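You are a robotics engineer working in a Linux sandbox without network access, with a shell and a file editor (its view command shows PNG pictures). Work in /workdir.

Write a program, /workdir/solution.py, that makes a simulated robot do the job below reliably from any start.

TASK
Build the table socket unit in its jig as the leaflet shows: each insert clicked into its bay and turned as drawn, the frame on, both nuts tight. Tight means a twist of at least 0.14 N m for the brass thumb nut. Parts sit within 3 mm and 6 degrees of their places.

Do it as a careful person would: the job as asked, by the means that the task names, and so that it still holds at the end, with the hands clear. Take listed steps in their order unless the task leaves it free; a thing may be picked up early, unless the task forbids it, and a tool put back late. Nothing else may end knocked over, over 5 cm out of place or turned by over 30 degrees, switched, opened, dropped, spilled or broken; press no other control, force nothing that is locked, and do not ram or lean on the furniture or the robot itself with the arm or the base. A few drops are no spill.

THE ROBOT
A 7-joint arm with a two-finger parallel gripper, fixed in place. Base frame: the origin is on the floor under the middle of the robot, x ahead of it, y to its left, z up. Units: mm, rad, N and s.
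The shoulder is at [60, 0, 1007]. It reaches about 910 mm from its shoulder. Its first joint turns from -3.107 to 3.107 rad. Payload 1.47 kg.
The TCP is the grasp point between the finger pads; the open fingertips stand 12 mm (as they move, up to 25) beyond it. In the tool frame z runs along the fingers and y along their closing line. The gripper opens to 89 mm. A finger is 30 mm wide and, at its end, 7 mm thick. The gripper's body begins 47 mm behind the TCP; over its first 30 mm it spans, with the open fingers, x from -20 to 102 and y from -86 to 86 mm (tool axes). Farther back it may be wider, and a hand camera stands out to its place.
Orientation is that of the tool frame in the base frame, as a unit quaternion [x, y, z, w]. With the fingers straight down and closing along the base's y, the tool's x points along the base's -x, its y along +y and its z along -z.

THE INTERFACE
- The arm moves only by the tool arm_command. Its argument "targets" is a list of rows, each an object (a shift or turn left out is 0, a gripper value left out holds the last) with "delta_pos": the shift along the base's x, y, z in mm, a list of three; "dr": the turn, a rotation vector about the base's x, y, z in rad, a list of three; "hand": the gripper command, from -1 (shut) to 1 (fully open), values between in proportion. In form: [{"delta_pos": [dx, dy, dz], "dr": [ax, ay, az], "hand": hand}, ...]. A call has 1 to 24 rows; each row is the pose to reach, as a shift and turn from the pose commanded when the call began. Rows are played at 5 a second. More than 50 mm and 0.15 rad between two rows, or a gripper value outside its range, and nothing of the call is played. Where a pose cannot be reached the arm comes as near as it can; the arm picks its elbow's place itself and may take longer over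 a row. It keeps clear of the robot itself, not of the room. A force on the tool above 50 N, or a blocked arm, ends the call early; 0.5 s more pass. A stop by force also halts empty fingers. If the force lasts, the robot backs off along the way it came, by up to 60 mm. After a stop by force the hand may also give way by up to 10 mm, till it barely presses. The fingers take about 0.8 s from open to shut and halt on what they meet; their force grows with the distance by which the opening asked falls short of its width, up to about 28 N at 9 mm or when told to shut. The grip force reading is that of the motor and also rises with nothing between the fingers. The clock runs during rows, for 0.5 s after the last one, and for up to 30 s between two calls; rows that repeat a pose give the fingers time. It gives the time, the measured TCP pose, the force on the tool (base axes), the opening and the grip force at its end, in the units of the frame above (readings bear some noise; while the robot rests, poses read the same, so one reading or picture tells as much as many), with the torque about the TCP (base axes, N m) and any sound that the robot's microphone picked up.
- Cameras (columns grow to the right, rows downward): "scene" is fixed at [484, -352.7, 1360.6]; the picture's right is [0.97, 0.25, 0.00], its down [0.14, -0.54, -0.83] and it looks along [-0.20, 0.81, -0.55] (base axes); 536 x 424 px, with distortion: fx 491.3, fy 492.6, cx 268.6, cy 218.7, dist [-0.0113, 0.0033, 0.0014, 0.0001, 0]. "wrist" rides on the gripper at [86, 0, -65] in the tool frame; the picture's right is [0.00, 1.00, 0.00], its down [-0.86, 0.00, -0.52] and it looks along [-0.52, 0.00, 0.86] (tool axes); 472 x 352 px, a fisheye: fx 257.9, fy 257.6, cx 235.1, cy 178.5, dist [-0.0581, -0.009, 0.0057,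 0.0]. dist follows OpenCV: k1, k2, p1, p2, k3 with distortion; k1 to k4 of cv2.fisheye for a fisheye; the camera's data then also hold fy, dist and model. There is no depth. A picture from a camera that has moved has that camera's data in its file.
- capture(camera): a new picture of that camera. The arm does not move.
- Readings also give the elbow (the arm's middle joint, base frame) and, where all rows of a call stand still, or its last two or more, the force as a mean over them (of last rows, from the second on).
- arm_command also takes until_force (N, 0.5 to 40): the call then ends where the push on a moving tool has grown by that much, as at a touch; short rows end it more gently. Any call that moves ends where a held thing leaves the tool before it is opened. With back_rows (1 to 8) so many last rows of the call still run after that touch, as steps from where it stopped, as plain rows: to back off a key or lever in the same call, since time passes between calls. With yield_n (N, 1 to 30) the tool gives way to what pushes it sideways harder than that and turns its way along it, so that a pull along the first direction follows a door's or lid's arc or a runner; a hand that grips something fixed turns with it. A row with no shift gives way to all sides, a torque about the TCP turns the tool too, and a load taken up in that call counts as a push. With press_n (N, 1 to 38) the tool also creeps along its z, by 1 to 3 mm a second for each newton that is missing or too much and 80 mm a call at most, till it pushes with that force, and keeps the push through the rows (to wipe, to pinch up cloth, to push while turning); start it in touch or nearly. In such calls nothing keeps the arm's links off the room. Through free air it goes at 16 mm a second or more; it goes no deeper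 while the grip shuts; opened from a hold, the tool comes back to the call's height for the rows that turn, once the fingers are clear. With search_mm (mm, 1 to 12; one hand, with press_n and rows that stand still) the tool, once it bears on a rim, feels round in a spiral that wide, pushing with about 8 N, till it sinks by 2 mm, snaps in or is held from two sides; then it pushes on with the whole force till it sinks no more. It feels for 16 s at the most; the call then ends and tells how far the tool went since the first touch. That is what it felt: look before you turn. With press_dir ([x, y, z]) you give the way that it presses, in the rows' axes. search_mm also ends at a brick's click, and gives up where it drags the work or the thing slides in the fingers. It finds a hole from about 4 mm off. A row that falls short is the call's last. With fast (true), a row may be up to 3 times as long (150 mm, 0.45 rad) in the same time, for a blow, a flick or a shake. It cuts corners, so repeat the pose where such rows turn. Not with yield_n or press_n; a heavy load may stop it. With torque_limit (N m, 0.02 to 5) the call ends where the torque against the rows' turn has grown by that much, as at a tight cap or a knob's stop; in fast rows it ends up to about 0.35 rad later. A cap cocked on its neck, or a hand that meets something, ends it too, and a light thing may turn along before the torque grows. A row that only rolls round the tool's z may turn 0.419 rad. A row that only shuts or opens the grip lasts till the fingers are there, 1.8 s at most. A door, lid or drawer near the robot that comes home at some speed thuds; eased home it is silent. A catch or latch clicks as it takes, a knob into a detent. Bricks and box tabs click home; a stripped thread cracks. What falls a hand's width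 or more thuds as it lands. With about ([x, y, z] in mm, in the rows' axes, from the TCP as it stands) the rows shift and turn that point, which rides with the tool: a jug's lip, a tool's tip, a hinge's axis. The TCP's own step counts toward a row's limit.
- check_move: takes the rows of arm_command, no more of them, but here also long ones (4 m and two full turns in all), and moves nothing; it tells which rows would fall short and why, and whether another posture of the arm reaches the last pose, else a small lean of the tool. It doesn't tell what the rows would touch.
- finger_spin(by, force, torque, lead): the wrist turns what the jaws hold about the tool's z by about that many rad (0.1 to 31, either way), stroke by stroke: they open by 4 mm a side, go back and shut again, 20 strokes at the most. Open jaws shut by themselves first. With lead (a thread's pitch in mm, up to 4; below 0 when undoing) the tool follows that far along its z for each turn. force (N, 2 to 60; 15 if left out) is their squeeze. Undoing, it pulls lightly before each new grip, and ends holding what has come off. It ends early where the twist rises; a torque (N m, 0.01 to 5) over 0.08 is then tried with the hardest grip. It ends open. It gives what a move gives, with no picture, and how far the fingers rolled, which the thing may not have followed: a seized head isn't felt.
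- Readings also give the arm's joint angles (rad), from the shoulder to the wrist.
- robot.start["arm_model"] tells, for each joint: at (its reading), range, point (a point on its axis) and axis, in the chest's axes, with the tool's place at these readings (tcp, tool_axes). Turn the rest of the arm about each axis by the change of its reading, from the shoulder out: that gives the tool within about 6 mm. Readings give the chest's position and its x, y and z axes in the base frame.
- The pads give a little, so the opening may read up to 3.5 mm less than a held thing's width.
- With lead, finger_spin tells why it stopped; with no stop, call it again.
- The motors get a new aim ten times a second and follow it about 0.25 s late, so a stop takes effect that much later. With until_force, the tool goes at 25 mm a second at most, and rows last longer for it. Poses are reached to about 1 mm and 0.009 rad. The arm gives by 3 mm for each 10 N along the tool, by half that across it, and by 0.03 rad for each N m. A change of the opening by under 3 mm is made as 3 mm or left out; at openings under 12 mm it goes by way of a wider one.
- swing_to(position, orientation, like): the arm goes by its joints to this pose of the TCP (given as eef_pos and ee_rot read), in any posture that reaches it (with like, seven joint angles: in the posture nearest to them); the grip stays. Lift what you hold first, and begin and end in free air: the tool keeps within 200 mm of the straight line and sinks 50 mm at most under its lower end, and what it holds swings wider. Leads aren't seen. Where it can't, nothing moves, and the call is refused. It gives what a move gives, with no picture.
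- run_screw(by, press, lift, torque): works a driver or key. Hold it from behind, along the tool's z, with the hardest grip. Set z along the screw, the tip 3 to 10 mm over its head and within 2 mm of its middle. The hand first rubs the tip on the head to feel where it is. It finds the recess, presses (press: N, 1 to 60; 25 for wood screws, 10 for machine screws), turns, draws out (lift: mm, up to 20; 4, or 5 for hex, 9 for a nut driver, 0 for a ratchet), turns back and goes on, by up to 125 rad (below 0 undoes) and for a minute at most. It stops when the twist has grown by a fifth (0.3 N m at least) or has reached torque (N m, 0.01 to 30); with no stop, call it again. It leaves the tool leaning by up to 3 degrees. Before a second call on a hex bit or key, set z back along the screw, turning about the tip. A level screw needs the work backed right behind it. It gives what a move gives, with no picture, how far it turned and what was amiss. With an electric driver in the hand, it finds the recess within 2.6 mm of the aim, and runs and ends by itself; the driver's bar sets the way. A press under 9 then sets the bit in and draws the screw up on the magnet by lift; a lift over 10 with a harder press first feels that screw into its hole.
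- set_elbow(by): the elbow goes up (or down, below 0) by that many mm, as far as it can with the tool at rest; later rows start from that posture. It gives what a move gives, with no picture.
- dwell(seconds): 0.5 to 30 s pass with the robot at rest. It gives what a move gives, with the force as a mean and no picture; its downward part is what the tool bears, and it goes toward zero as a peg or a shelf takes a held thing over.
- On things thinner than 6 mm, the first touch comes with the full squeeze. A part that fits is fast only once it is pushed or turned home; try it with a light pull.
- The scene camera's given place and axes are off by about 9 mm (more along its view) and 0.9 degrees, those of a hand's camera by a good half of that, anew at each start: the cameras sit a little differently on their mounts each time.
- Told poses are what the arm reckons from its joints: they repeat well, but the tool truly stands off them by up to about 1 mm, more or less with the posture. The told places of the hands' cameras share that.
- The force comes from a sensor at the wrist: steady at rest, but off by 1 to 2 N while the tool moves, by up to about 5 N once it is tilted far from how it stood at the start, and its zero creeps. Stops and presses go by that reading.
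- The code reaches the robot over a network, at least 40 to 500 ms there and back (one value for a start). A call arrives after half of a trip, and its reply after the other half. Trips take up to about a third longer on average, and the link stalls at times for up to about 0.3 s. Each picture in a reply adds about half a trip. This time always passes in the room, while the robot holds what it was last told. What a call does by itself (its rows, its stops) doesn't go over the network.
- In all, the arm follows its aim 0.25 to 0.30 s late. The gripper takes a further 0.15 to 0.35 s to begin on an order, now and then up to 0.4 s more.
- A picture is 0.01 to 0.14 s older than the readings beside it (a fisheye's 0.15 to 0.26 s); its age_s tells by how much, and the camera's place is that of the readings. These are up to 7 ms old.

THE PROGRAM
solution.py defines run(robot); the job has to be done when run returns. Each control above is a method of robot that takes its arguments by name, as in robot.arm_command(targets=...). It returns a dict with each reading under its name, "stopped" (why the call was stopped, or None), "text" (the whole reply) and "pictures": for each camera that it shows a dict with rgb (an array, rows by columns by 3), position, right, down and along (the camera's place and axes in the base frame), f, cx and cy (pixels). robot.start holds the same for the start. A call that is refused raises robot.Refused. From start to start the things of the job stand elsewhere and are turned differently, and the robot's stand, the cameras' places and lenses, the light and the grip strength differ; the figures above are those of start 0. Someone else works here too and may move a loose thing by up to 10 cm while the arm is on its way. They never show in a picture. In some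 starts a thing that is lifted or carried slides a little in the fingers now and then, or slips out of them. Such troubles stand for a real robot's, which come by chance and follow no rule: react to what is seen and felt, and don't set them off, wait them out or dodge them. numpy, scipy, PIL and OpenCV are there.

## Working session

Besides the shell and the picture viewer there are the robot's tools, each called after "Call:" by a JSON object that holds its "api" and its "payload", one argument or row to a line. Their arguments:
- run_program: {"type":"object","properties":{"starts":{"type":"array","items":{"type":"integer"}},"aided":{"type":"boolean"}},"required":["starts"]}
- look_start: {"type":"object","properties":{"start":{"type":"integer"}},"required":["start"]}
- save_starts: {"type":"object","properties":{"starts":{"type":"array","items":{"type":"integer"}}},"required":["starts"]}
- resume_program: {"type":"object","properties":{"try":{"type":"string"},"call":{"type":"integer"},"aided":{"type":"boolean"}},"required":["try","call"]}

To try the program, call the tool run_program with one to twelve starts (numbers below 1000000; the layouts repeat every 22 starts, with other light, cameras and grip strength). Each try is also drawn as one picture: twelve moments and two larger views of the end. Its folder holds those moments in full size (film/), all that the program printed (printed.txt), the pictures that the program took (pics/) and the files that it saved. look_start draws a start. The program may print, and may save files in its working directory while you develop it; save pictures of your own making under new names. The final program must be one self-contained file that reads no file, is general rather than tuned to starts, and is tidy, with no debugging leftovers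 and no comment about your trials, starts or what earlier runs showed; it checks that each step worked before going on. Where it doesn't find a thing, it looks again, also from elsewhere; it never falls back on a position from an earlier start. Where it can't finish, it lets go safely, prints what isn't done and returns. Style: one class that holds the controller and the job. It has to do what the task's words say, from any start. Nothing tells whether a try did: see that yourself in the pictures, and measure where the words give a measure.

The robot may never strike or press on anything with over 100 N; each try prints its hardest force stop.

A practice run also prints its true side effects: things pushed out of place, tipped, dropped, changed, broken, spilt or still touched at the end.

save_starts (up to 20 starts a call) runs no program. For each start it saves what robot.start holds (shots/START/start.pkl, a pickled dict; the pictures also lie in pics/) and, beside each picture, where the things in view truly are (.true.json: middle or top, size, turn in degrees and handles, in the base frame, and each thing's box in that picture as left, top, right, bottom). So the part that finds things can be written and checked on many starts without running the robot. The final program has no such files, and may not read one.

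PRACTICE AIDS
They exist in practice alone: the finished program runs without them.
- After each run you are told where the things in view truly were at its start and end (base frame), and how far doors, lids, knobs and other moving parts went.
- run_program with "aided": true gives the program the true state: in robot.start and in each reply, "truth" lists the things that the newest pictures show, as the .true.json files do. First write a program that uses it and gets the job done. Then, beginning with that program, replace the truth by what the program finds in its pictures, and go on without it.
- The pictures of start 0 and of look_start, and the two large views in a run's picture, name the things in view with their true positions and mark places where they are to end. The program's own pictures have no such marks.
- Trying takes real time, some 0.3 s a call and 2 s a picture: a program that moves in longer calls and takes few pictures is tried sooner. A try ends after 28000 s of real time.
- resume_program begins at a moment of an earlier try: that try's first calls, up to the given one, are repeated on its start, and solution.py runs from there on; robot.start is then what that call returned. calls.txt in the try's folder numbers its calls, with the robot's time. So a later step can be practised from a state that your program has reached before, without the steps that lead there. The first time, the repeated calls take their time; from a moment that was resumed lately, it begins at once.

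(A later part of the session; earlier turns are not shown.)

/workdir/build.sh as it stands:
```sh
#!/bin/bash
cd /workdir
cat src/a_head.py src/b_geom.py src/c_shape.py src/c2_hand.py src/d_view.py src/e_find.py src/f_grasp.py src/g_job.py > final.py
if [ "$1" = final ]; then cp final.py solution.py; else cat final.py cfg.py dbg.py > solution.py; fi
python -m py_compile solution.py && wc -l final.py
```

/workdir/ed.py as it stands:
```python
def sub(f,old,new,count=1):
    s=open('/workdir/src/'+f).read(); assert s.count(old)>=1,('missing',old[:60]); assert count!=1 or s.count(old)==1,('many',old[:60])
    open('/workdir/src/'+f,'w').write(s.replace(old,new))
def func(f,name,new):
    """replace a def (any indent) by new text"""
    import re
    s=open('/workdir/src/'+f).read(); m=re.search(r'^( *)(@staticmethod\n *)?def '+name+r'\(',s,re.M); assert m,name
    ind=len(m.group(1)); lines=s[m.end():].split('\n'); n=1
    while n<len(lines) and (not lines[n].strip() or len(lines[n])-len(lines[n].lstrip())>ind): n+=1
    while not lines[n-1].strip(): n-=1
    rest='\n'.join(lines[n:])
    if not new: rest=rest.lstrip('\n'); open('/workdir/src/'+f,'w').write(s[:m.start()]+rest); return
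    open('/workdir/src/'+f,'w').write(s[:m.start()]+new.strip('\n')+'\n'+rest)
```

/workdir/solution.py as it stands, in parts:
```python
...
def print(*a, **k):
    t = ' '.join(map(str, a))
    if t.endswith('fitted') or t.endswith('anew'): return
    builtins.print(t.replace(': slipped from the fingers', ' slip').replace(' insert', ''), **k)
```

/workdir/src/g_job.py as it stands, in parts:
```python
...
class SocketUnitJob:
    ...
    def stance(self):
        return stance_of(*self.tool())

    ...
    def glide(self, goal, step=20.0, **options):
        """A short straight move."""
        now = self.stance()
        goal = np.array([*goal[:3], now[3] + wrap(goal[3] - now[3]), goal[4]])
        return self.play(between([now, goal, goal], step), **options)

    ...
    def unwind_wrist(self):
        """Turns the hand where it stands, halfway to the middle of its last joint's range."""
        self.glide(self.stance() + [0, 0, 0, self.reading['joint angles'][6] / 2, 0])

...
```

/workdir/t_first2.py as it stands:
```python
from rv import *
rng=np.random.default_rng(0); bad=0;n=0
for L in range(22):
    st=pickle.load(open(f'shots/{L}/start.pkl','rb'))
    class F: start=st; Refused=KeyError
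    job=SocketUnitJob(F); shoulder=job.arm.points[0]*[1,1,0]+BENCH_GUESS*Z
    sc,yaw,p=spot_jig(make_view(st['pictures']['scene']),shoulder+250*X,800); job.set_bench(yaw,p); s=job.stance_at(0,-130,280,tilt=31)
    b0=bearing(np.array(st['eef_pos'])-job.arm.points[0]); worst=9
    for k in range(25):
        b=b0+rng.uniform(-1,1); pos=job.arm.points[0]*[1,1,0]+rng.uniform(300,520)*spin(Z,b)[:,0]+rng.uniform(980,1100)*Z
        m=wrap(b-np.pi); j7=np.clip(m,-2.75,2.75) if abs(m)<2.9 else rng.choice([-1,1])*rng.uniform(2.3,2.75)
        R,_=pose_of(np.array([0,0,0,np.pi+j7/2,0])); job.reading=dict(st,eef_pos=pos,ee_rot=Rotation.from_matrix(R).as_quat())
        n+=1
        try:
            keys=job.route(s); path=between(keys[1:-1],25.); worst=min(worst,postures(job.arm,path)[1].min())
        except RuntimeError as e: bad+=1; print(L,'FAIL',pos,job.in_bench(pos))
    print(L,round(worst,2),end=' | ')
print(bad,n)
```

```bash
cd /workdir; sed -n 1,470p src/g_job.py
```

```text
# ------------------------------------------------------------------ the job

BENCH_GUESS = 740.0
CRUISE = 128.0                  # height of the TCP above the bench while it travels
CARRY = 50.0                    # height of a carried part's underside: above anything that lies about
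SLIDE = 10.0                    # how far a part may have slid down in the fingers
LOOKOUTS = [[(-220, -130), (40, -130), (300, -130)], [(-120, -200), (170, -200)],
            [(-280, -50), (-60, -40), (160, -40), (340, -50)]]


class SocketUnitJob:
    """The arm's controller and the job.  The bench's axes: x along the housing, y away from the robot."""

    def __init__(self, robot):
        self.robot, self.reading = robot, robot.start
        self.troubles = (RuntimeError, ValueError, robot.Refused)
        self.arm = make_arm(robot.start)
        self.mount = np.zeros(6)
        camera = make_view(robot.start['pictures']['wrist'])
        self.seat = (camera.place - self.tool()[1]) @ camera.axes
        self.bench = (np.eye(3), BENCH_GUESS * Z)
        self.sense = 1
        self.fixtures, self.ground = [], rectangle(314, 74).tolist()
        self.inserts = [self.new_part(name, shape, bay) for name, shape, bay in INSERTS]
        self.frame = self.new_part('face frame', FRAME)
        self.nuts = [self.new_part(f'{side} thumb nut', NUT, x) for side, x in (('left', -STUD_X), ('right', STUD_X))]
        self.board = self.new_part('nut board', BOARD)
        self.parts = self.inserts + [self.frame] + self.nuts
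        self.held = None

    @staticmethod
    def new_part(name, shape, x=0.0):
        return Record(name=name, shape=shape, x=x, R=None, p=None, share=0.0, read=False,
                      doubtful=False, absent=[], missed=[], placed=False, done=False)

    def run(self):
        try:
            self.survey()
            for part in self.inserts:
                self.install(part, self.seat_insert)
            self.install(self.frame, self.seat_frame)
            for nut in self.nuts:
                self.install(nut, self.screw_nut)
            self.travel(self.stance_at(0, -130, 280, tilt=31))
        except self.troubles as trouble:
            print('Stopping:', trouble)
        self.stand_clear()
        missing = [part.name for part in self.parts if not part.done]
        print('Not done: ' + ', '.join(missing) if missing else 'The socket unit is built.')

    def survey(self):
        """Finds the jig, measures the housing and finds all parts, starting over if that goes wrong."""
        for attempt in range(3):
            try:
                self.unwind_wrist()
                self.find_jig()
                views = self.look_around(LOOKOUTS[0])
                self.fit_housing(views, 10)
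                self.map_fixtures(views)
                self.measure_housing(views)
                self.map_fixtures(views)
                self.identify(views, [part for part in self.parts + [self.board] if part.p is None])
                for part in self.parts:
                    if part.p is None:
                        self.locate(part)
                return
            except self.troubles as trouble:
                if attempt == 2:
                    raise
                print('Starting over:', trouble)
                self.stand_clear()

    # -------------------------------------------------------------- places

    def on_bench(self, x, y, z=0.0):
        return self.bench[1] + self.bench[0] @ np.array([x, y, z], float)

    def in_bench(self, p):
        return (p - self.bench[1]) @ self.bench[0]

    def stance_at(self, x, y, z, yaw=90.0, tilt=0.0):
        return np.array([*self.on_bench(x, y, z), bearing(self.bench[0][:, 0]) + np.radians(yaw), np.radians(tilt)])

    def loose(self):
        return [part for part in self.parts + [self.board] if part.p is not None and not part.placed]

    @staticmethod
    def box_of(part):
        return part.R, part.p, part.shape.size / 2

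    def boxes_of(self, part):
        """Closer than one box: the frame without its window, the board with its pegs."""
        if part is self.frame:
            return [(part.R, part.p + part.R @ middle, half) for _, middle, half in FRAME_BARS]
        pegs = [block((-28, -4, 0), (28, 4, 11), part.R, part.p)] if part is self.board else []
        return [self.box_of(part)] + pegs

    def things(self, but=None):
        return self.fixtures + [box for part in self.parts + [self.board]
                                if part.p is not None and part is not but for box in self.boxes_of(part)]

    def obstacles(self, but=None):
        """The fixtures, the parts, and fences beyond the stretch of bench on which things were seen."""
        boxes = self.things(but)
        for side in (1, -1):
            end = max([300.0] + [side * x for x, _ in self.ground])
            boxes += [block((side * (end + 65), -400, 0), (side * 2000, 600, 45), *self.bench),
                      block((side * (end + 140), -100, 0), (side * 2000, 600, 265), *self.bench)]
        return boxes

    def gap_round(self, shape, R, p, boxes):
        return clearance(R[None], p[None], [block(-shape.size / 2, shape.size / 2)], boxes)[0]

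    def room(self, stances, opening, but=None, load=None):
        """For many stances: the gap to the nearest obstacle, below 0 where the hand meets the bench."""
        R, p = pose_of(stances)
        boxes = hand_boxes(opening)
        top = block((-2000, -2000, -100), (2000, 2000, 0), *self.bench)
        gap = clearance(R, p, boxes + ([load] if load else []), self.obstacles(but))
        return np.where(clearance(R, p, boxes, [top]) > 1.5, gap, np.minimum(gap, -6.0))

    # -------------------------------------------------------------- moving

    def tool(self):
        return Rotation.from_quat(self.reading['ee_rot']).as_matrix(), np.array(self.reading['eef_pos'], float)

    def stance(self):
        return stance_of(*self.tool())

    def play(self, stances, **options):
        """Runs the tool through the stances; False if something stopped it."""
        R0, p0 = self.tool()
        for first in range(0, len(stances), 22):
            R, p = pose_of(stances[first:first + 22])
            rows = [dict(delta_pos=shift.tolist(), dr=turn.tolist()) for shift, turn in zip(p - p0, turn_of(R @ R0.T))]
            self.reading = self.robot.arm_command(targets=rows, **options)
            if self.reading['stopped']:
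                if "robot's body" in self.reading['stopped']:
                    self.reading = self.robot.set_elbow(by=30)
                return False
            R0, p0 = R[-1], p[-1]
        return True

    def glide(self, goal, step=20.0, **options):
        """A short straight move."""
        now = self.stance()
        goal = np.array([*goal[:3], now[3] + wrap(goal[3] - now[3]), goal[4]])
        return self.play(between([now, goal, goal], step), **options)

    def miss(self, goal):
        (R, p), (Rg, pg) = self.tool(), pose_of(goal)
        return np.linalg.norm(p - pg) + 130 * np.linalg.norm(turn_of(R @ Rg.T))

    def settle(self, goal, within=0.6):
        for _ in range(3):
            if self.miss(goal) > within:
                self.glide(goal)

    def feel_down(self, goal, force=5.0, step=4.0):
        """Lowers the tool to the goal; False if it touched something on the way."""
        return self.glide(goal, step, until_force=force)

    def sink(self, goal, force):
        """Lowers the tool, giving way sideways, till it bears on something with about this force.

        Gives how far above the goal it ends.
        """
        free, borne = np.array(self.reading['force']), 0
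        self.feel_down(goal, force, 1.5)
        for _ in range(14):
            push, now = self.reading['force'] - free, self.stance()
            borne += push[2] > 0.6 * force
            if now[2] < goal[2] + 1.2 or borne == 2 or self.has_slipped():
                break
            down = min(0.3 * (force - push[2]), now[2] - goal[2])
            self.glide(np.array([*(now[:3] + [*(0.2 * push[:2]), -down]), *goal[3:]]))
        return self.stance()[2] - goal[2]

    def rise(self, by):
        goal = raised(self.stance(), by)
        for _ in range(3):
            if self.stance()[2] < goal[2] - 2:
                self.glide(goal, 12.0)

    def grip(self, opening):
        hand = float(np.clip((opening - 44.8) / 44, -1, 1))
        self.reading = self.robot.arm_command(targets=[dict(hand=hand)])

    def length_of(self, keys):
        """A way's length; with a part in the fingers, what lies over the unit counts fourfold."""
        x, y, _ = self.in_bench(between(keys, 5.0, np.inf)[:, :3]).T
        return len(x) + 3 * bool(self.held) * np.sum((np.abs(x) < 150) & (np.abs(y) < 60))

    def route(self, goal):
        """Key stances from here to the goal: up, across (round the unit or leaflet if need be) and down."""
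        ends = [self.stance(), goal.copy()]
        for end in ends:
            outward = bearing(end[:3] - self.arm.points[0])
            end[3] = outward + wrap(end[3] - outward)
        load, heights = None, [CRUISE, CRUISE + 60]
        if self.held:
            R, middle, half = self.box_of(self.held.load)
            load = R, middle + SLIDE / 2 * Z, half + SLIDE / 2 * np.abs(R[2])
            ups = pose_of(np.array(ends))[0][:, 2]
            heights.insert(0, CARRY + max(np.abs(up @ R) @ half - up @ middle for up in ups))
        best = (-np.inf, None)
        for height, slant in product(heights, (1, 0)):
            ways = []
            for end in ends:
                top = raised(end, max(self.bench[1][2] + height - end[2], 0))
                x, y, z = self.in_bench(top[:3])
                ways.append([[top, np.array([*self.on_bench(*by, z), end[3], slant * end[4]])]
                             for by in ((x, y), (x, -80), (x, 75), (np.clip(x, -100, 150), -80))])
            routes = [np.array([ends[0], *out, *back[::-1], ends[1]]) for out, back in product(*ways)]
            for keys in sorted(routes, key=self.length_of):
                path = between(keys[1:-1], 25.0)
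                joints, ease = postures(self.arm, path)
                smooth = len(path) < 2 or np.abs(np.diff(joints, axis=0)).max() < 0.6
                gap = self.room(path, self.reading['grip_width'], load=load).min()
                merit = min(gap, 100 * ease.min()) if smooth else -50.0
                if merit > 3:
                    return keys
                best = max(best, (merit, keys), key=lambda way: way[0])
        if best[0] < -8:
            raise RuntimeError('there is no clear way for the hand')
        return best[1]

    def go_along(self, keys):
        step = 25.0 if self.held else 40.0
        return self.play(np.concatenate([between(keys[:2], 15.0), between(keys[1:-1], step),
                                         between([*keys[-2:], keys[-1]], 15.0)]))

    def travel(self, goal):
        """Goes to a stance in free air; False if the held part was lost on the way."""
        twisted = abs(self.reading['joint angles'][2]) > 1.8 and not self.held
        for attempt in range(4):
            if twisted and not attempt or attempt == 2:
                self.straighten_arm()
            if self.go_along(self.route(goal)):
                self.lift_elbow(goal)
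                self.settle(goal, 2.0)
            if self.held and not self.still_holding():
                return False
            if self.miss(goal) < 5:
                return True
            self.rise(25)
        raise RuntimeError('the hand does not get where it should')

    def lift_elbow(self, stance):
        """Keeps the elbow from drifting out to the side."""
        joints = np.array([postures(self.arm, stance[None])[0][0], self.reading['joint angles']])
        best, now = forward(self.arm, joints)[2][:, 3, 2]
        if best - now > 25:
            self.reading = self.robot.set_elbow(by=float(best - now))

    def unwind_wrist(self):
        """Turns the hand where it stands, halfway to the middle of its last joint's range."""
        self.glide(self.stance() + [0, 0, 0, self.reading['joint angles'][6] / 2, 0])

    def straighten_arm(self):
        """Brings the arm back to its usual posture, high up between the robot and the jig."""
        for out, up, aside in ((380, 300, 0), (380, 340, 0.3), (420, 340, -0.3)):
            outward = bearing(self.bench[1] - self.arm.points[0]) + aside
            x, y, _ = self.arm.points[0] + out * spin(Z, outward)[:, 0]
            goal = np.array([x, y, self.bench[1][2] + up, outward, 0])
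            R, p = pose_of(goal)
            if any(self.go_along(self.route(goal)) for _ in range(3)):
                with suppress(self.robot.Refused):
                    self.reading = self.robot.swing_to(position=p.tolist(),
                                                       orientation=Rotation.from_matrix(R).as_quat().tolist(),
                                                       like=postures(self.arm, goal[None])[0][0].tolist())
                    return

    # -------------------------------------------------------------- seeing

    def look(self):
        self.reading = self.robot.dwell(seconds=0.5)
        view = make_view(self.robot.capture(camera='wrist')['pictures']['wrist'])
        view.place, view.mount = self.tool()[1] + view.axes @ self.seat, self.mount
        hide_fingers(view, *self.tool(), self.reading['grip_width'])
        view.bare = bare_bench(view)
        view.plain = np.median(view.tone[view.bare], 0)
        return view

    def look_around(self, lookouts):
        """Pictures straight down from high above the bench."""
        views = []
        for x, y in lookouts:
            stance = self.stance_at(x, y, 280, tilt=31)
            if postures(self.arm, stance[None])[1][0] > 0.05:
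                self.travel(stance)
                views.append(self.look())
        return views

    def set_bench(self, yaw, p):
        away = spin(Z, yaw)[:, 1] @ (p - self.arm.points[0]) > 0
        self.bench = (spin(Z, yaw if away else yaw + np.pi), p)

    def find_jig(self):
        shoulder = self.arm.points[0] * [1, 1, 0] + BENCH_GUESS * Z
        scene = make_view(self.robot.start['pictures']['scene'])
        guesses = [spot_jig(scene, shoulder + 250 * X, 800)[1:]]
        guesses += [(a - np.pi / 2, shoulder + 520 * spin(Z, a)[:, 0]) for a in np.radians([45, 10, 80, -25])]
        self.grip(OPEN)
        for yaw, p in guesses:
            self.set_bench(yaw, p)
            for view in self.look_around([(0, -130)]):
                self.set_bench(*spot_jig(view, p, 420)[1:])
                R, p, share = fit([view], BAYS, *self.bench, (10, 10, 10, 0.002, 0.002, 0.05), reaches=(8, 6, 4, 3, 2))
                if share > 0.6:
                    self.set_bench(bearing(R[:, 0]), p)
                    return
        raise RuntimeError('the housing is not to be seen')

    def fit_housing(self, views, height_known):
        R, p, share = calibrate(views, *self.bench, height_known, self.mount)
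        if share < 0.6:
            raise RuntimeError('the housing does not look as it should')
        self.set_bench(bearing(R[:, 0]), p)

    def map_fixtures(self, views):
        """The jig with the housing, and the one tall thing near it: the leaning leaflet and its prop."""
        self.fixtures = [block(low, high, *self.bench) for low, high in JIG]
        grid = np.array(list(product(range(-280, 281, 14), range(50, 240, 8), np.radians(range(-15, 16, 3)))))
        R, p = self.bench[0] @ spin(Z, grid[:, 2]), self.bench[1] + grid[:, :2] @ self.bench[0].T[:2]
        thin = Record(outline=LEAFLET.outline[::2], hue=LEAFLET.hue)
        k = sum(agreement(view, thin, R, p, 7.0) for view in views).argmax()
        R, p, share = fit(views, LEAFLET, R[k], p[k], (10, 10, 1, 0.01, 0.01, 0.05), reaches=(8, 5, 3, 2))
        if share > 0.3:
            self.fixtures += [block((-216, -3, -4), (216, 60, 305), R @ spin(X, -np.arcsin(LEAN[1])), p),
                              block((-216, 55, 0), (216, 200, 90), R, p), block((-216, 100, 0), (216, 190, 180), R, p)]

    def measure_housing(self, views):
        """Close looks from all sides and a touch on the rim place the housing and the camera's seat."""
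        close = []
        for place in ((45, 0, 135, 0), (0, -25, 135, 90), (-45, 0, 135, 180), (0, 10, 135, -50), (0, 10, 135, 230),
                      (0, -105, 120, 90, 31)):
            stance = self.stance_at(*place)
            if postures(self.arm, stance[None])[1][0] > 0.1 and self.room(stance[None], OPEN)[0] > 8:
                self.travel(stance)
                close.append(self.look())
        self.fit_housing(views + close, 10)
        self.grip(50)
        yaw = bearing(self.bench[0][:, 0])
        self.travel(self.over_unit(0, RIM + 15, yaw))
        proud = self.touch(0, RIM, yaw, 4.0, 10.0)
        if abs(proud) > 8.5:
            raise RuntimeError("the housing's rim is not where it is seen")
        self.bench[1][2] += proud
        self.rise(40)
        self.grip(OPEN)
        self.fit_housing(close, 0.05)
        self.sense = max((1, -1), key=lambda sense: self.orange_mark(views + close, sense))

    def orange_mark(self, views, sense):
        """How orange the housing's wall is where the mark belongs, were the housing turned this way."""
        wall = np.array([self.on_bench(sense * x, sense * -28, z) for x in range(-118, -85, 2) for z in (26, 30, 34)])
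        facing = [view for view in views if sense * self.in_bench(view.place)[1] < -45]
        return max([np.sort(np.log(sample(v.tone, project(v, wall)) + 1) @ (X - Z))[-6] for v in facing] + [0.2])

    def sightings(self, view, part, near=None):
        """Fits of the part's shape to likely places in a picture: (R, p, share) each."""
        (R, p), shape = self.bench, part.shape
        around = (view.place if near is None else near) * [1, 1, 0] + p * Z
        reach = 340 if near is None else 200 + shape.anchor
        spots = patches(view, shape, R, around, reach)
        if not shape.anchor:
            spots = np.concatenate([lumps(view, R, around, reach), spots])
        x, y, _ = self.in_bench(spots).T
        keep = (np.abs(x) < 520) & (np.abs(y) < 300)
        for box in self.fixtures:
            keep &= ~hides(camera_pose(view)[1], box, spots)
        tried = []
        for spot in spots[keep]:
            if all(np.linalg.norm((spot - at)[:2]) > 8 for at in tried):
                if shape.anchor or has_colour(view, shape, R, spot):
                    tried.append(spot)
        found = [match(view, shape, spot, p[2]) for spot in tried[:12]]
        return [seen for seen in found if shape is FRAME or has_colour(view, shape, *seen[:2])]

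    def claim(self, part, R, p, share):
        """Takes a sighting as the part's pose, unless something better seen already fills that place."""
        others = [box for other in self.loose() if other is not part and other.share > share - 0.1
                  and {id(other.shape), id(part.shape)} != {id(NUT), id(BOARD)} for box in self.boxes_of(other)]
        if others and self.gap_round(part.shape, R, p, others) < -5:
            return False
        part.R, part.p, part.share = R, p, share
        return True

    def identify(self, views, parts):
        """Gives each part its best sighting; places where a close look found nothing count for less."""
        found = [(part, R, p, share - 0.12 * sum(np.linalg.norm(p - at) < 20 for at in part.absent))
                 for part in parts for view in views for R, p, share in self.sightings(view, part)]
        for part, R, p, share in sorted(found, key=lambda f: -f[3]):
            if part.p is None and share > (0.74 if part.shape.grey else 0.62):
                if self.claim(part, R, p, share) and share > 0.8:
                    self.ground.append(self.in_bench(p)[:2].tolist())

    def search(self, part):
        """Sets the part's pose to one likely place after another: seen from high above, or in the unit."""
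        for lookouts in LOOKOUTS * 2:
            views = self.look_around(lookouts)
            for view in views:
                self.follow_others(view, part, 260)
            self.identify(views, [other for other in self.parts if other.p is None and not other.placed])
            if part.p is None and views:
                part.R, part.p, _ = sift(views, part.shape, self.resting_spots(part, self.bench[1], (460, 280)), [])
                part.doubtful = True
            yield
            if lookouts is LOOKOUTS[1]:
                for x in (-80, 80):
                    part.R, part.p, part.doubtful = np.eye(3), self.on_bench(x, 0, RIM), True
                    yield
            if lookouts is LOOKOUTS[-1]:
                part.absent = []

    def find_near(self, view, part, least):
        """Finds a part in one picture, at or round the place where it was."""
        before, found = part.p, self.sightings(view, part, part.p)
        if part.shape is FRAME or has_colour(view, part.shape, part.R, part.p):
            found.append(fit_resting(view, part.shape, part.R, part.p))
        merits = [share - 0.12 * (np.linalg.norm(p - before) > 25) - 0.08 * part.shape.grey for _, p, share in found]
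        for k in np.argsort(merits)[::-1]:
            if merits[k] > least and np.linalg.norm(found[k][1] - before) < 170 and self.claim(part, *found[k]):
                return True
        return False

    def follow_others(self, view, but, within=200):
        """Notices neighbours that have been moved."""
        for part in self.loose():
            if part is not but and np.linalg.norm((part.p - view.place)[:2]) < within + part.shape.anchor:
                if sample(view.clear, project(view, part.p)) > 0.99:
                    if fit_resting(view, part.shape, part.R, part.p)[2] < 0.4:
                        self.find_near(view, part, 0.65)

    def resting_spots(self, part, around, reach):
        """Points round a place that the part could fill: near the bench or another thing, inside none."""
        ticks = [np.arange(-far, far + 1, 4.0) for far in reach] + [np.arange(6, 90, 5.0)]
        spots = np.stack(np.meshgrid(*ticks), -1).reshape(-1, 3)
        away, spots = spots[:, 2], spots @ self.bench[0].T + [*around[:2], self.bench[1][2]]
        for k, (R, middle, half) in enumerate(self.things(part)):
            beyond = np.abs((spots - middle) @ R) - half + (6 if k < len(self.fixtures) else -4)
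            away = np.minimum(away, np.linalg.norm(np.maximum(beyond, 0), axis=1))
        for at in part.absent:
            away[np.linalg.norm(spots - at, axis=1) < 20] = 0
        return spots[(away > 1) & (away < min(0.5 * part.shape.size.max() + 8, 80))]

    def study(self, part, views):
        """Finds a part that may lie askew or on other things, from several close pictures."""
        if len(views) < 2:
            return False
        guesses = self.sightings(views[0], part, part.p) + [(part.R, part.p)]
        R, p, share = sift(views, part.shape, self.resting_spots(part, part.p, [125 + part.shape.anchor] * 2), guesses)
        if share < (0.57 if part.shape.grey else 0.47):
            return False
        if part.shape is NUT:
            R = R @ spin(Z, bearing(R[2]))
        resting = self.bench[1][2] + height_of(part.shape, aligned(R, Z)) / 2
        if is_level(R) or abs(p[2] - resting) < 1.5 and np.abs(R[2]).max() > 0.99:
            R, p[2] = aligned(R, Z), resting if p[2] < resting + 2.5 else p[2]
        part.R, part.p, part.share = R, p, share
        return True

    def viewpoint(self, part, tried):
        """A free stance from which the camera sees the part well, and a lying insert's face or back."""
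        distance = 185 if part.shape is not FRAME else 290 if part.doubtful else 230
        yaw, tilt, back = np.array(list(product(np.radians(range(0, 360, 15)), np.radians([0, 15, 30, 45]), (0, 60)))).T
        R = tool_axes(yaw, tilt)
```

```bash
cd /workdir; sed -n 470,925p src/g_job.py
```

```text
        R = tool_axes(yaw, tilt)
        sight = R @ [-0.5175, 0, 0.8557] * distance + back[:, None] * spin(Z, yaw)[:, :, 0]
        stances = np.column_stack([part.p - sight - R @ CAMERA_SEAT, yaw, tilt])
        ease = postures(self.arm, stances)[1]
        cost = 0.1 * np.abs(wrap(yaw - self.stance()[3])) + tilt + back / 100 - np.minimum(ease, 0.4)
        if abs(part.R[2, 2]) < 0.5 and not tried:
            cost += 10 * np.maximum(0.48 - np.abs(unit(sight) @ part.R[:, 2]), 0)
        if part.shape is FRAME and not tried:
            cost += np.abs(R[:, :, 0] @ part.R[:, 0])
        for box in self.fixtures:
            cost += [2 * hides(eye, box, part.p[None])[0] for eye in part.p - sight]
        for stance in tried:
            cost += 2 * np.maximum(1 - np.abs(wrap(yaw - stance[3])) / 1.6, 0)
        usable = (ease > 0.1) & (np.minimum(self.room(stances, OPEN), self.room(raised(stances, 30), OPEN)) > 5)
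        return next((stances[k] for k in np.argsort(cost) if usable[k]), None)

    def looks_at(self, part, count):
        """Close pictures of a part's place, each from another side."""
        tried, views = [], []
        for _ in range(count):
            tried.append(self.viewpoint(part, tried))
            if tried[-1] is None:
                break
            self.travel(tried[-1])
            views.append(self.look())
        for view in views[:1]:
            self.follow_others(view, part)
        return views

    def locate(self, part):
        """Leaves the part's pose, and for an insert the way its marks face, known.

        One close look does for a part that lies plainly on the bench; in doubt it takes four.
        """
        search, top = self.search(part), None if part.doubtful or part.p is None else part.R[:, 2]
        for _ in range(16):
            if part.p is None:
                next(search, None)
            if part.p is None:
                break
            before, views = part.p, self.looks_at(part, 4 if part.doubtful else 1)
            if not part.doubtful:
                seen = bool(views) and self.find_near(views[0], part, 0.55)
                if seen and np.linalg.norm(part.p - before) > 25:
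                    continue
                part.doubtful = (not seen or part.share < 0.62 or part.shape is NUT and part.R[2, 2] < 0.9
                                 or self.gap_round(part.shape, part.R, part.p, self.things(part)) < 0.5)
                if part.doubtful:
                    continue
            elif not self.study(part, views):
                part.absent, part.p = part.absent + [before], None
                continue
            self.ground.append(self.in_bench(part.p)[:2].tolist())
            part.absent, part.doubtful, part.read = [], False, True
            if part.shape.marked:
                part.R, part.read = read_marks(views, part.shape, part.R, part.p)
            if part.shape is FRAME:
                top = Z + 0.2 * unit(part.p - self.bench[1]) if top is None else top
                part.R = part.R if part.R[:, 2] @ top > 0 else part.R @ OVER
            return
        raise RuntimeError(f'the {part.name} is not to be seen')

    # -------------------------------------------------------------- picking up and setting down

    def waiting_height(self, stances):
        """How far above a low stance the hand waits, clear of anything that lies on the bench."""
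        return np.maximum(self.bench[1][2] + 72 - stances[..., 2], 30)

    def best_grasp(self, part, grasps, least_gap=1.2):
        """The grasp with the most room and ease, given the opening to come down with; None if none goes."""
        if not grasps:
            return None
        stances = np.array([grasp.stance for grasp in grasps])
        entries = stances + [grasp.lead for grasp in grasps]
        above = raised(entries, self.waiting_height(stances))
        top = raised(entries, np.maximum(self.bench[1][2] + CRUISE - stances[:, 2], 30))
        ease = postures(self.arm, np.concatenate([stances, top]))[1].reshape(2, -1).min(0)
        usable = (ease > 0.1) & (np.minimum(self.room(above, OPEN, part), self.room(top, OPEN, part)) > 2)
        usable &= self.room(stances, min(grasp.width for grasp in grasps) + 6, part) > least_gap - 4
        costs = np.array([grasp.cost for grasp in grasps]) - np.minimum(ease, 0.5)
        for stance in part.missed:
            offsets = stances - stance
            apart = np.linalg.norm(offsets[:, :3], axis=1) + 40 * np.abs(wrap(offsets[:, 3:])).sum(1)
            costs += 0.4 * np.maximum(1 - apart / 25, 0)
        best, least = None, np.inf
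        for k, spare in product([k for k in np.argsort(costs) if usable[k]], FINGER_ROOMS):
            opening = grasps[k].width + 2 * spare
            if costs[k] - 0.1 * min(spare, 6) < least and opening < OPEN:
                gap = self.room(np.linspace(stances[k], above[k], 4), opening, part).min()
                cost = costs[k] - 0.1 * min(gap, spare, 6) + max(1.2 - gap, 0)
                if gap > least_gap and cost < least:
                    best, least = Record(**vars(grasps[k]), opening=opening, gap=gap), cost
        return best

    def has_slipped(self):
        return bool(self.held) and (abs(self.reading['grip_width'] - self.held.width) > 4
                                    or 'left the tool' in self.reading['text'])

    def still_holding(self):
        """False, with the part taken to be somewhere under the hand, once it has left the fingers."""
        if self.has_slipped():
            print(f'{self.held.part.name}: slipped from the fingers')
            self.held.part.doubtful = True
            self.let_go(OPEN)
            self.rise(max(self.bench[1][2] + 170 - self.stance()[2], 0))
        return bool(self.held)

    def let_go(self, opening):
        """Opens the fingers; the part is taken to be where it was held."""
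        part, load = self.held.part, self.held.load
        R, p = self.tool()
        part.R, part.p, self.held = R @ load.R, p + R @ load.p, None
        part.p[2] = min(part.p[2], self.bench[1][2] + height_of(part.shape, part.R) / 2)
        self.grip(opening)

    def pick(self, part, grasp):
        """Takes the part, after a last look from just above it; False if it was not there or not caught.

        Where four looks have since shown it at the place of a miss, they count for more than that one.
        """
        borne_out = any(np.linalg.norm((stance - grasp.stance)[:3]) < 25 for stance in part.missed)
        part.doubtful, part.missed = True, part.missed + [grasp.stance]
        self.travel(raised(grasp.stance + grasp.lead, self.waiting_height(grasp.stance)))
        view = self.look()
        self.follow_others(view, part)
        R, p, share = fit_resting(view, part.shape, part.R, part.p)
        turn = 0.0 if part.shape is NUT and abs(R[2, 2]) > 0.9 else turn_of(R @ part.R.T)[2]
        stance = np.array([*(p + spin(Z, turn) @ (grasp.stance[:3] - part.p)), grasp.stance[3] + turn, grasp.stance[4]])
        if (share > (0.3 if part.shape is NUT else 0.4) and np.linalg.norm(p - part.p) < 6
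                and self.room(stance[None], grasp.opening, part)[0] > min(grasp.gap - 1.2, 0)):
            part.R, part.p = spin(Z, turn) @ part.R, p
        elif borne_out:
            stance = grasp.stance
        else:
            return False
        if grasp.purpose == 'fit' and part.shape.marked and not borne_out:
            _, same_way, same_face = np.diag(read_marks([view], part.shape, part.R, part.p)[0].T @ part.R)
            if min(same_face, abs(same_way) if part.shape.hollow else same_way) < 0.9:
                return False
        if grasp.purpose == 'fit' and part.shape is FRAME and groove_depth(view, part.R, part.p) > 0.15:
            part.R, part.doubtful = part.R @ OVER, False
            return False
        self.grip(grasp.opening)
        if self.feel_down(raised(stance + grasp.lead, 6.0)) and self.feel_down(stance):
            self.grip(0)
            width, (R, p) = self.reading['grip_width'], self.tool()
            least = part.shape.size.min() - 2 if grasp.purpose == 'shift' else grasp.width - 4.5
            if least < width < grasp.width + 3:
                lie, piece = aligned(pose_of(stance)[0].T @ part.R, Y), part.p + part.R @ grasp.piece
                load = Record(shape=part.shape, R=lie, p=(piece - p) @ R * [1, 0, 1] - lie @ grasp.piece)
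                self.held = Record(part=part, load=load, width=width)
                part.p, part.doubtful, part.missed = None, False, []
                return True
            self.grip(grasp.opening)
        self.glide(raised(self.stance() + grasp.lead, 6.0))
        self.rise(40)
        self.grip(OPEN)
        return False

    def carrying(self, R, p):
        """The stance that brings the held part to the pose (R, p)."""
        stance = stance_of(R @ self.held.load.R.T, p)
        stance[:3] -= pose_of(stance)[0] @ self.held.load.p
        return stance

    def free_stance(self, tilt, avoid):
        """Where to set the held part down with this tilt: on free bench, ready for its next grasp."""
        part, load, (_, _, level) = self.held.part, self.held.load, self.bench[1]
        hull = cv2.convexHull(np.array(self.ground, np.float32))
        spots = np.array([self.on_bench(x, y) for x, y in product(range(-400, 401, 20), range(-220, 201, 20))
                          if cv2.pointPolygonTest(hull, (x, y), True) > -10])
        now, half = self.stance(), part.shape.size / 2
        yaws = now[3] + wrap(ALL_ROUND)
        spot, yaw = np.repeat(spots, len(yaws), 0), np.tile(yaws, len(spots))
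        R = tool_axes(yaw, tilt)
        lying = R @ load.R
        middle = spot + height_of(part.shape, lying)[:, None] / 2 * Z
        gap = clearance(lying, middle, [block(-half, half)], self.obstacles(), 45.0)
        stances = np.column_stack([middle - R @ load.p, yaw, np.full(len(yaw), tilt)])
        lowest = level + lowest_tip(tilt) + finger_reach(self.held.width) * np.cos(tilt)
        stances[:, 2] = np.maximum(stances[:, 2], lowest)
        cost = (np.linalg.norm(stances[:, :2] - now[:2], axis=1) / 150 + 0.3 * np.abs(yaw - now[3]) - gap / 15
                + np.abs(np.linalg.norm((spot - self.arm.points[0])[:, :2], axis=1) - 500) / 200)
        for at in avoid:
            cost += 5 * (np.linalg.norm(stances[:, :2] - at[:2], axis=1) < 60)
        order = np.array([k for k in np.argsort(cost) if gap[k] > 10], int)
        fallback = None
        for batch in np.array_split(order, len(order) // 150 + 1):
            if not len(batch):
                break
            low = stances[batch]
            top = raised(low, level + CRUISE - low[:, 2])
            ease = postures(self.arm, np.concatenate([low, top]))[1].reshape(2, -1).min(0)
            room = np.min([self.room(low, self.held.width + 16), self.room(top, OPEN),
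                           self.room(raised(low, self.waiting_height(low)), OPEN)], 0)
            for k in batch[(ease > 0.25) & (room > 7)][:30]:
                turns = [np.eye(3)] if part.shape is NUT else [np.eye(3), spin(Z, np.pi)]
                fallback = stances[k] if fallback is None else fallback
                if all(self.best_grasp(part, working_grasps(part.shape, lying[k] @ turn, middle[k])) for turn in turns):
                    return stances[k]
        if fallback is None:
            raise RuntimeError(f'there is no room to set the {part.name} down')
        return fallback

    def set_down(self, tilt=None):
        """Lays the held part on free bench: with this tilt of the tool, or else one that levels it.

        A part that has slid in the fingers touches early; it is let go there and looked at with care.
        """
        part, tried = self.held.part, []
        if tilt is None:
            tilts = np.linspace(*TIP_TILTS, 181)
            tilt = tilts[np.abs((tool_axes(0.0, tilts) @ self.held.load.R)[:, 2]).max(1).argmax()]
        for _ in range(4):
            stance = self.free_stance(tilt, tried)
            tried.append(stance)
            if not self.travel(raised(stance, self.waiting_height(stance) + 12)):
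                return
            self.follow_others(self.look(), None)
            if self.room(stance[None], self.held.width + 16, load=self.box_of(self.held.load))[0] > 2:
                break
        else:
            raise RuntimeError(f'the {part.name} cannot be set down')
        near = raised(stance, 5.0)
        if self.feel_down(near, 3.0) or not self.has_slipped() and self.feel_down(near, 3.0):
            self.feel_down(raised(stance, -2.5), 2.5, 1.5)
        if self.still_holding():
            part.doubtful = self.stance()[2] > stance[2] + 10 or part.shape is NUT and abs(tilt) > 0.25
            self.let_go(self.held.width + 16)
            if part.shape is FRAME:
                self.glide(self.stance() - [*(25 * self.tool()[0][:, 2]), 0, 0], 8.0)
            self.rise(self.waiting_height(stance))
            self.grip(OPEN)

    def fetch(self, part):
        """Ends with the part in the fingers as it is to be fitted; on the way it is moved or stood up."""
        for _ in range(20):
            self.locate(part)
            if self.fell_home(part):
                return
            ready = part.read and is_level(part.R) and len(part.missed) % 4 < 3
            grasp = ready and self.best_grasp(part, working_grasps(part.shape, part.R, part.p))
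            grasp = grasp or self.best_grasp(part, shifting_grasps(part.shape, part.R, part.p))
            if not grasp and self.make_room(part):
                continue
            grasp = grasp or self.best_grasp(part, shifting_grasps(part.shape, part.R, part.p, SKEWS), -3.0)
            if not grasp:
                raise RuntimeError(f'there is no room to take hold of the {part.name}')
            if self.pick(part, grasp):
                if grasp.purpose == 'fit':
                    return
                self.set_down(grasp.later_tilt)
        raise RuntimeError(f'the {part.name} cannot be picked up')

    def make_room(self, part):
        """Moves the nearest part that can be moved out of the fingers' way; False if there is none."""
        box = self.box_of(part)
        others = [(gap_between(*box, *self.box_of(other)), k, other) for k, other in enumerate(self.loose())
                  if other is not part and other is not self.board]
        for gap, _, other in sorted(others):
            if gap < 60:
                self.locate(other)
                grasp = self.best_grasp(other, shifting_grasps(other.shape, other.R, other.p))
                if grasp:
                    if self.pick(other, grasp):
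                        self.set_down(grasp.later_tilt)
                    return True
        return False

    # -------------------------------------------------------------- building

    def install(self, part, fasten):
        """Fetches and fastens the part; while it is still loose, a mishap means starting over with it."""
        mishaps = 0
        for _ in range(12):
            try:
                self.fetch(part)
                part.done = fasten(part)
                print(f'{part.name}:', 'fitted' if part.done else 'not in its place, taking it anew')
                if part.done:
                    return
                if self.held:
                    self.set_down()
            except self.troubles as trouble:
                mishaps += 1
                if part.placed or mishaps == 3:
                    raise
                print('Starting over:', trouble)
                self.stand_clear()
                part.doubtful = True
        raise RuntimeError(f'the {part.name} does not go in')

    def home_of(self, part, bottom):
        """The part's pose in the unit, its underside at this height, turned as suits the hand."""
        p = self.on_bench(self.sense * part.x, 0, bottom + part.shape.size[2] / 2)
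        if part.shape.marked and not part.shape.hollow:
            return self.bench[0] @ spin(Z, np.pi * (self.sense < 0)), p
        poses = self.bench[0] @ spin(Z, np.radians(np.arange(0, 360, 90 if part.shape is NUT else 180)))
        joints = postures(self.arm, np.array([self.carrying(R, p) for R in poses]))[0]
        return poses[np.abs(joints[:, 6]).argmin()], p

    def fell_home(self, part):
        """Whether an insert or the frame that slipped has dropped into its place, turned as drawn."""
        (x, y, z), (way, _, face) = self.in_bench(part.p), np.diag(self.bench[0].T @ part.R)
        way = self.sense * way if part.shape.marked and not part.shape.hollow else abs(way)
        proud = z + part.shape.size[2] / 2 - SEATED_TOP
        return (part.shape is not NUT and part.read and min(way, face) > 0.99
                and np.hypot(x - self.sense * part.x, y) < 3 and abs(proud) < (12 if part.shape.marked else 2.5))

    def check_hold(self):
        """Looks whether the frame or nut still sits in the fingers as it was taken."""
        view, load, (R, p) = self.look(), self.held.load, self.tool()
        slides = np.arange(-4, 11)[:, None] * R[:, 2]
        k = agreement(view, load.shape, R @ load.R, p + R @ load.p + slides, 1.0).argmax()
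        spread = (3, 0.5, 3, 0.005, 0.03, 0.005) if load.shape is FRAME else (0.2, 0.7, 2, 0.005, 0.005, 0.005)
        Rn, pn, share = fit([view], load.shape, R @ load.R, p + R @ load.p + slides[k], spread, R, (5, 3, 2, 2))
        pitch, slide = turn_of(R.T @ Rn @ load.R.T)[1], ((pn - p) @ R - load.p) * [1, 0, 1]
        if np.linalg.norm(slide) < 2.5 and abs(pitch) < 0.02:
            return share > 0.3
        if share > 0.45:
            load.R, load.p = spin(Y, pitch) @ load.R, load.p + slide
        return False

    def lower_into(self, stance, depth, force):
        """Lowers the part from just above the stance to `depth` under it; gives how far under it got."""
        if self.feel_down(raised(stance, 11.0)) and self.feel_down(raised(stance, 4.0)):
            self.settle(raised(stance, 3.0), 0.45)
        if not self.has_slipped():
            self.sink(raised(stance, -depth), force)
        return stance[2] - self.stance()[2]

    def feel_in(self, part, bottom, depth, enough, force):
        """Carries the part to its place and lowers it from where its underside is at `bottom`.

        Where it bears on a rim before it is `enough` down, it is tried again round about.
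        """
        stance = self.carrying(*self.home_of(part, bottom))
        if not self.travel(raised(stance, max(SEATED_TOP - bottom, 0) + SLIDE + 5)):
            return False
        for x, y in ((0, 0), (0, 0), (1.3, 0), (-1.3, 0), (0, 1.3), (0, -1.3), (1.5, 1.5), (-1.5, -1.5)):
            if not part.shape.marked and not self.check_hold():
                break
            reached = self.lower_into(stance + [*(self.bench[0] @ [x, y, 0]), 0, 0], depth, force)
            if not self.still_holding():
                return False
            if reached > enough:
                return True
            self.rise(max(reached, 0) + 12)
        return False

    def mark_placed(self, part, bottom):
        part.R, part.p = self.bench[0], self.on_bench(self.sense * part.x, 0, bottom + part.shape.size[2] / 2)
        part.placed = True

    def over_unit(self, x, z, yaw):
        """The stance that has the fingertips, as they stand, at this place along the unit."""
        return np.array([*self.on_bench(x, 0, z + finger_reach(self.reading['grip_width'])), yaw, 0])

    def touch(self, x, z, yaw, force, depth=4.0):
        """Feels for a top that should be at height z; gives how far it stands proud."""
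        level = self.over_unit(x, z, yaw)
        self.feel_down(raised(level, depth + 1), force)
        return self.sink(raised(level, -depth), force) - depth

    def seat_insert(self, part):
        if self.held:
            lowest = (RIM if part.shape.hollow else SEATED_TOP) + 1.5
            fingertips = RIM + 16 - (finger_reach(self.held.width) - self.held.load.p[2])
            if not self.feel_in(part, RIM, min(fingertips - lowest, 15.0), 6.3, 7.0):
                return False
            self.let_go(self.held.width + 8)
            self.rise(20)
        self.mark_placed(part, SEATED_TOP - 32)
        self.click_home(part)
        self.rise(30)
        self.grip(OPEN)
        return True

    def click_home(self, part):
        """Pushes on the insert's face with the fingertips till it clicks."""
        self.grip(31 if part.shape.hollow else 0)
        now = self.stance()
        turn = wrap(2 * (self.stance_at(0, 0, 0, 0 if part.shape.hollow else 90)[3] - now[3])) / 2
        seated, clicked = self.over_unit(self.sense * part.x, SEATED_TOP, now[3] + turn), False
        if self.miss(seated) > 40:
            self.travel(raised(seated, 25.0))
        for force in (30, 36, 38):
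            self.settle(raised(seated, 14.0), 1.0)
            self.feel_down(seated, 5.0, 2.0)
            self.reading = self.robot.arm_command(targets=[dict(delta_pos=[0, 0, 0])] * 12, press_n=force, yield_n=3)
            clicked, proud = clicked or 'snap' in self.reading['text'], self.stance()[2] - seated[2]
            self.rise(10)
            if clicked and proud < 2 or force == 38 and proud < 0.5:
                return
        raise RuntimeError(f'the {part.name} does not click home')

    def seat_frame(self, part):
        if self.held:
            depth = STUD_TOP - RIM + 1
            if not self.feel_in(part, STUD_TOP, depth, depth - 8, 5.0):
                return False
            self.let_go(self.held.width + 12)
            self.rise(45)
        self.mark_placed(part, RIM)
        self.grip(0)
        yaw = self.stance_at(0, 0, 0)[3]
        for x in (-97, 97):
            self.travel(self.over_unit(x, SEATED_TOP + 30, yaw))
            if self.touch(x, SEATED_TOP, yaw, 10.0) > 2.0:
                part.placed, part.doubtful = False, True
            self.rise(30)
        self.grip(OPEN)
        return part.placed

    def screw_nut(self, nut):
        depth = STUD_TOP - NUT_START + 0.7
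        if not self.feel_in(nut, STUD_TOP, depth, 5.0, 6.0):
            return False
        self.held = None
        self.mark_placed(nut, SEATED_TOP)
        for _ in range(6):
            self.reading = self.robot.finger_spin(by=25, force=15, torque=0.2, lead=0.8)
            if 'rose to the torque' in self.reading['text']:
                break
            if 'nothing' in self.reading['text']:
                nut.placed, nut.doubtful = False, True
                self.rise(40)
                self.grip(OPEN)
                return False
        else:
            raise RuntimeError(f'the {nut.name} does not get tight')
        self.rise(25)
        self.grip(0)
        yaw = self.stance()[3]
        if self.touch(self.sense * nut.x, SEATED_TOP + 14, yaw, 4.0) > 2.0:
            raise RuntimeError(f'the {nut.name} is not down on the frame')
        self.rise(30)
        self.grip(OPEN)
        return True

    def stand_clear(self):
        """Puts down what is held, if need be right under the hand, and goes up."""
        try:
            if self.held:
                self.set_down()
        except self.troubles:
            if self.held:
                self.feel_down(raised(self.stance(), self.bench[1][2] - self.stance()[2]), 3.0)
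                self.held.part.doubtful = True
                self.let_go(self.held.width + 14)
        self.rise(max(self.bench[1][2] + 170 - self.stance()[2], 0))
        self.grip(OPEN)


def run(robot):
    SocketUnitJob(robot).run()
```

```bash
cd /workdir; cat > tmp/e.py <<'EOF'
from ed import *
func('g_job.py','unwind_wrist','''    def unwind_wrist(self):
        """Lifts the hand well above the bench and turns it halfway to the middle of its last joint's range."""
        now = self.stance()
        self.glide(now + [0, 0, max(self.bench[1][2] + 330 - now[2], 0), self.reading['joint angles'][6] / 2, 0])
''')
EOF
PYTHONPATH=. python tmp/e.py; sed -n 256,266p src/g_job.py; ./build.sh final
sed -i 's/+rng.uniform(980,1100)\*Z/+max(rng.uniform(980,1100),1070)*Z/' t_first2.py; time python t_first2.py
```

```text
            self.reading = self.robot.set_elbow(by=float(best - now))

    def unwind_wrist(self):
        """Lifts the hand well above the bench and turns it halfway to the middle of its last joint's range."""
        now = self.stance()
        self.glide(now + [0, 0, max(self.bench[1][2] + 330 - now[2], 0), self.reading['joint angles'][6] / 2, 0])

    def straighten_arm(self):
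        """Brings the arm back to its usual posture, high up between the robot and the jig."""
        for out, up, aside in ((380, 300, 0), (380, 340, 0.3), (420, 340, -0.3)):
            outward = bearing(self.bench[1] - self.arm.points[0]) + aside
1738 final.py
0 0.48 | 1 0.44 | 2 0.44 | 3 0.43 | 4 0.39 | 5 0.44 | 6 0.4 | 7 0.55 | 8 0.48 | 9 0.44 | 10 0.51 | 11 0.49 | 12 0.5 | 13 0.51 | 14 0.42 | 15 0.46 | 16 0.3 | 17 0.43 | 18 0.46 | 19 0.41 | 20 0.46 | 21 0.45 | 0 550
real	0m43.051s
user	0m43.705s
sys	0m1.978s
```

```bash
cd /workdir; awk 'length>120{print FILENAME": "FNR": "length}' solution.py; python -m pyflakes solution.py 2>&1 | head; grep -n -i -E "debug|trial|start [0-9]|todo|open\(|pickle" solution.py; python - <<'EOF'
import ast,re
s=open('solution.py').read(); t=ast.parse(s)
names=[n.name for n in ast.walk(t) if isinstance(n,ast.FunctionDef)]
for n in t.body:
    if isinstance(n,ast.Assign):
        for g in n.targets:
            names+= [e.id for e in ast.walk(g) if isinstance(e,ast.Name)]
print([n for n in names if len(re.findall(r'\b'+n+r'\b',s))<2])
EOF
cp solution.py tmp/solution_041.py; rm -rf tmp/src_041; cp -r src tmp/src_041
```

```text
python3.13: No module named pyflakes
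['__init__']
```

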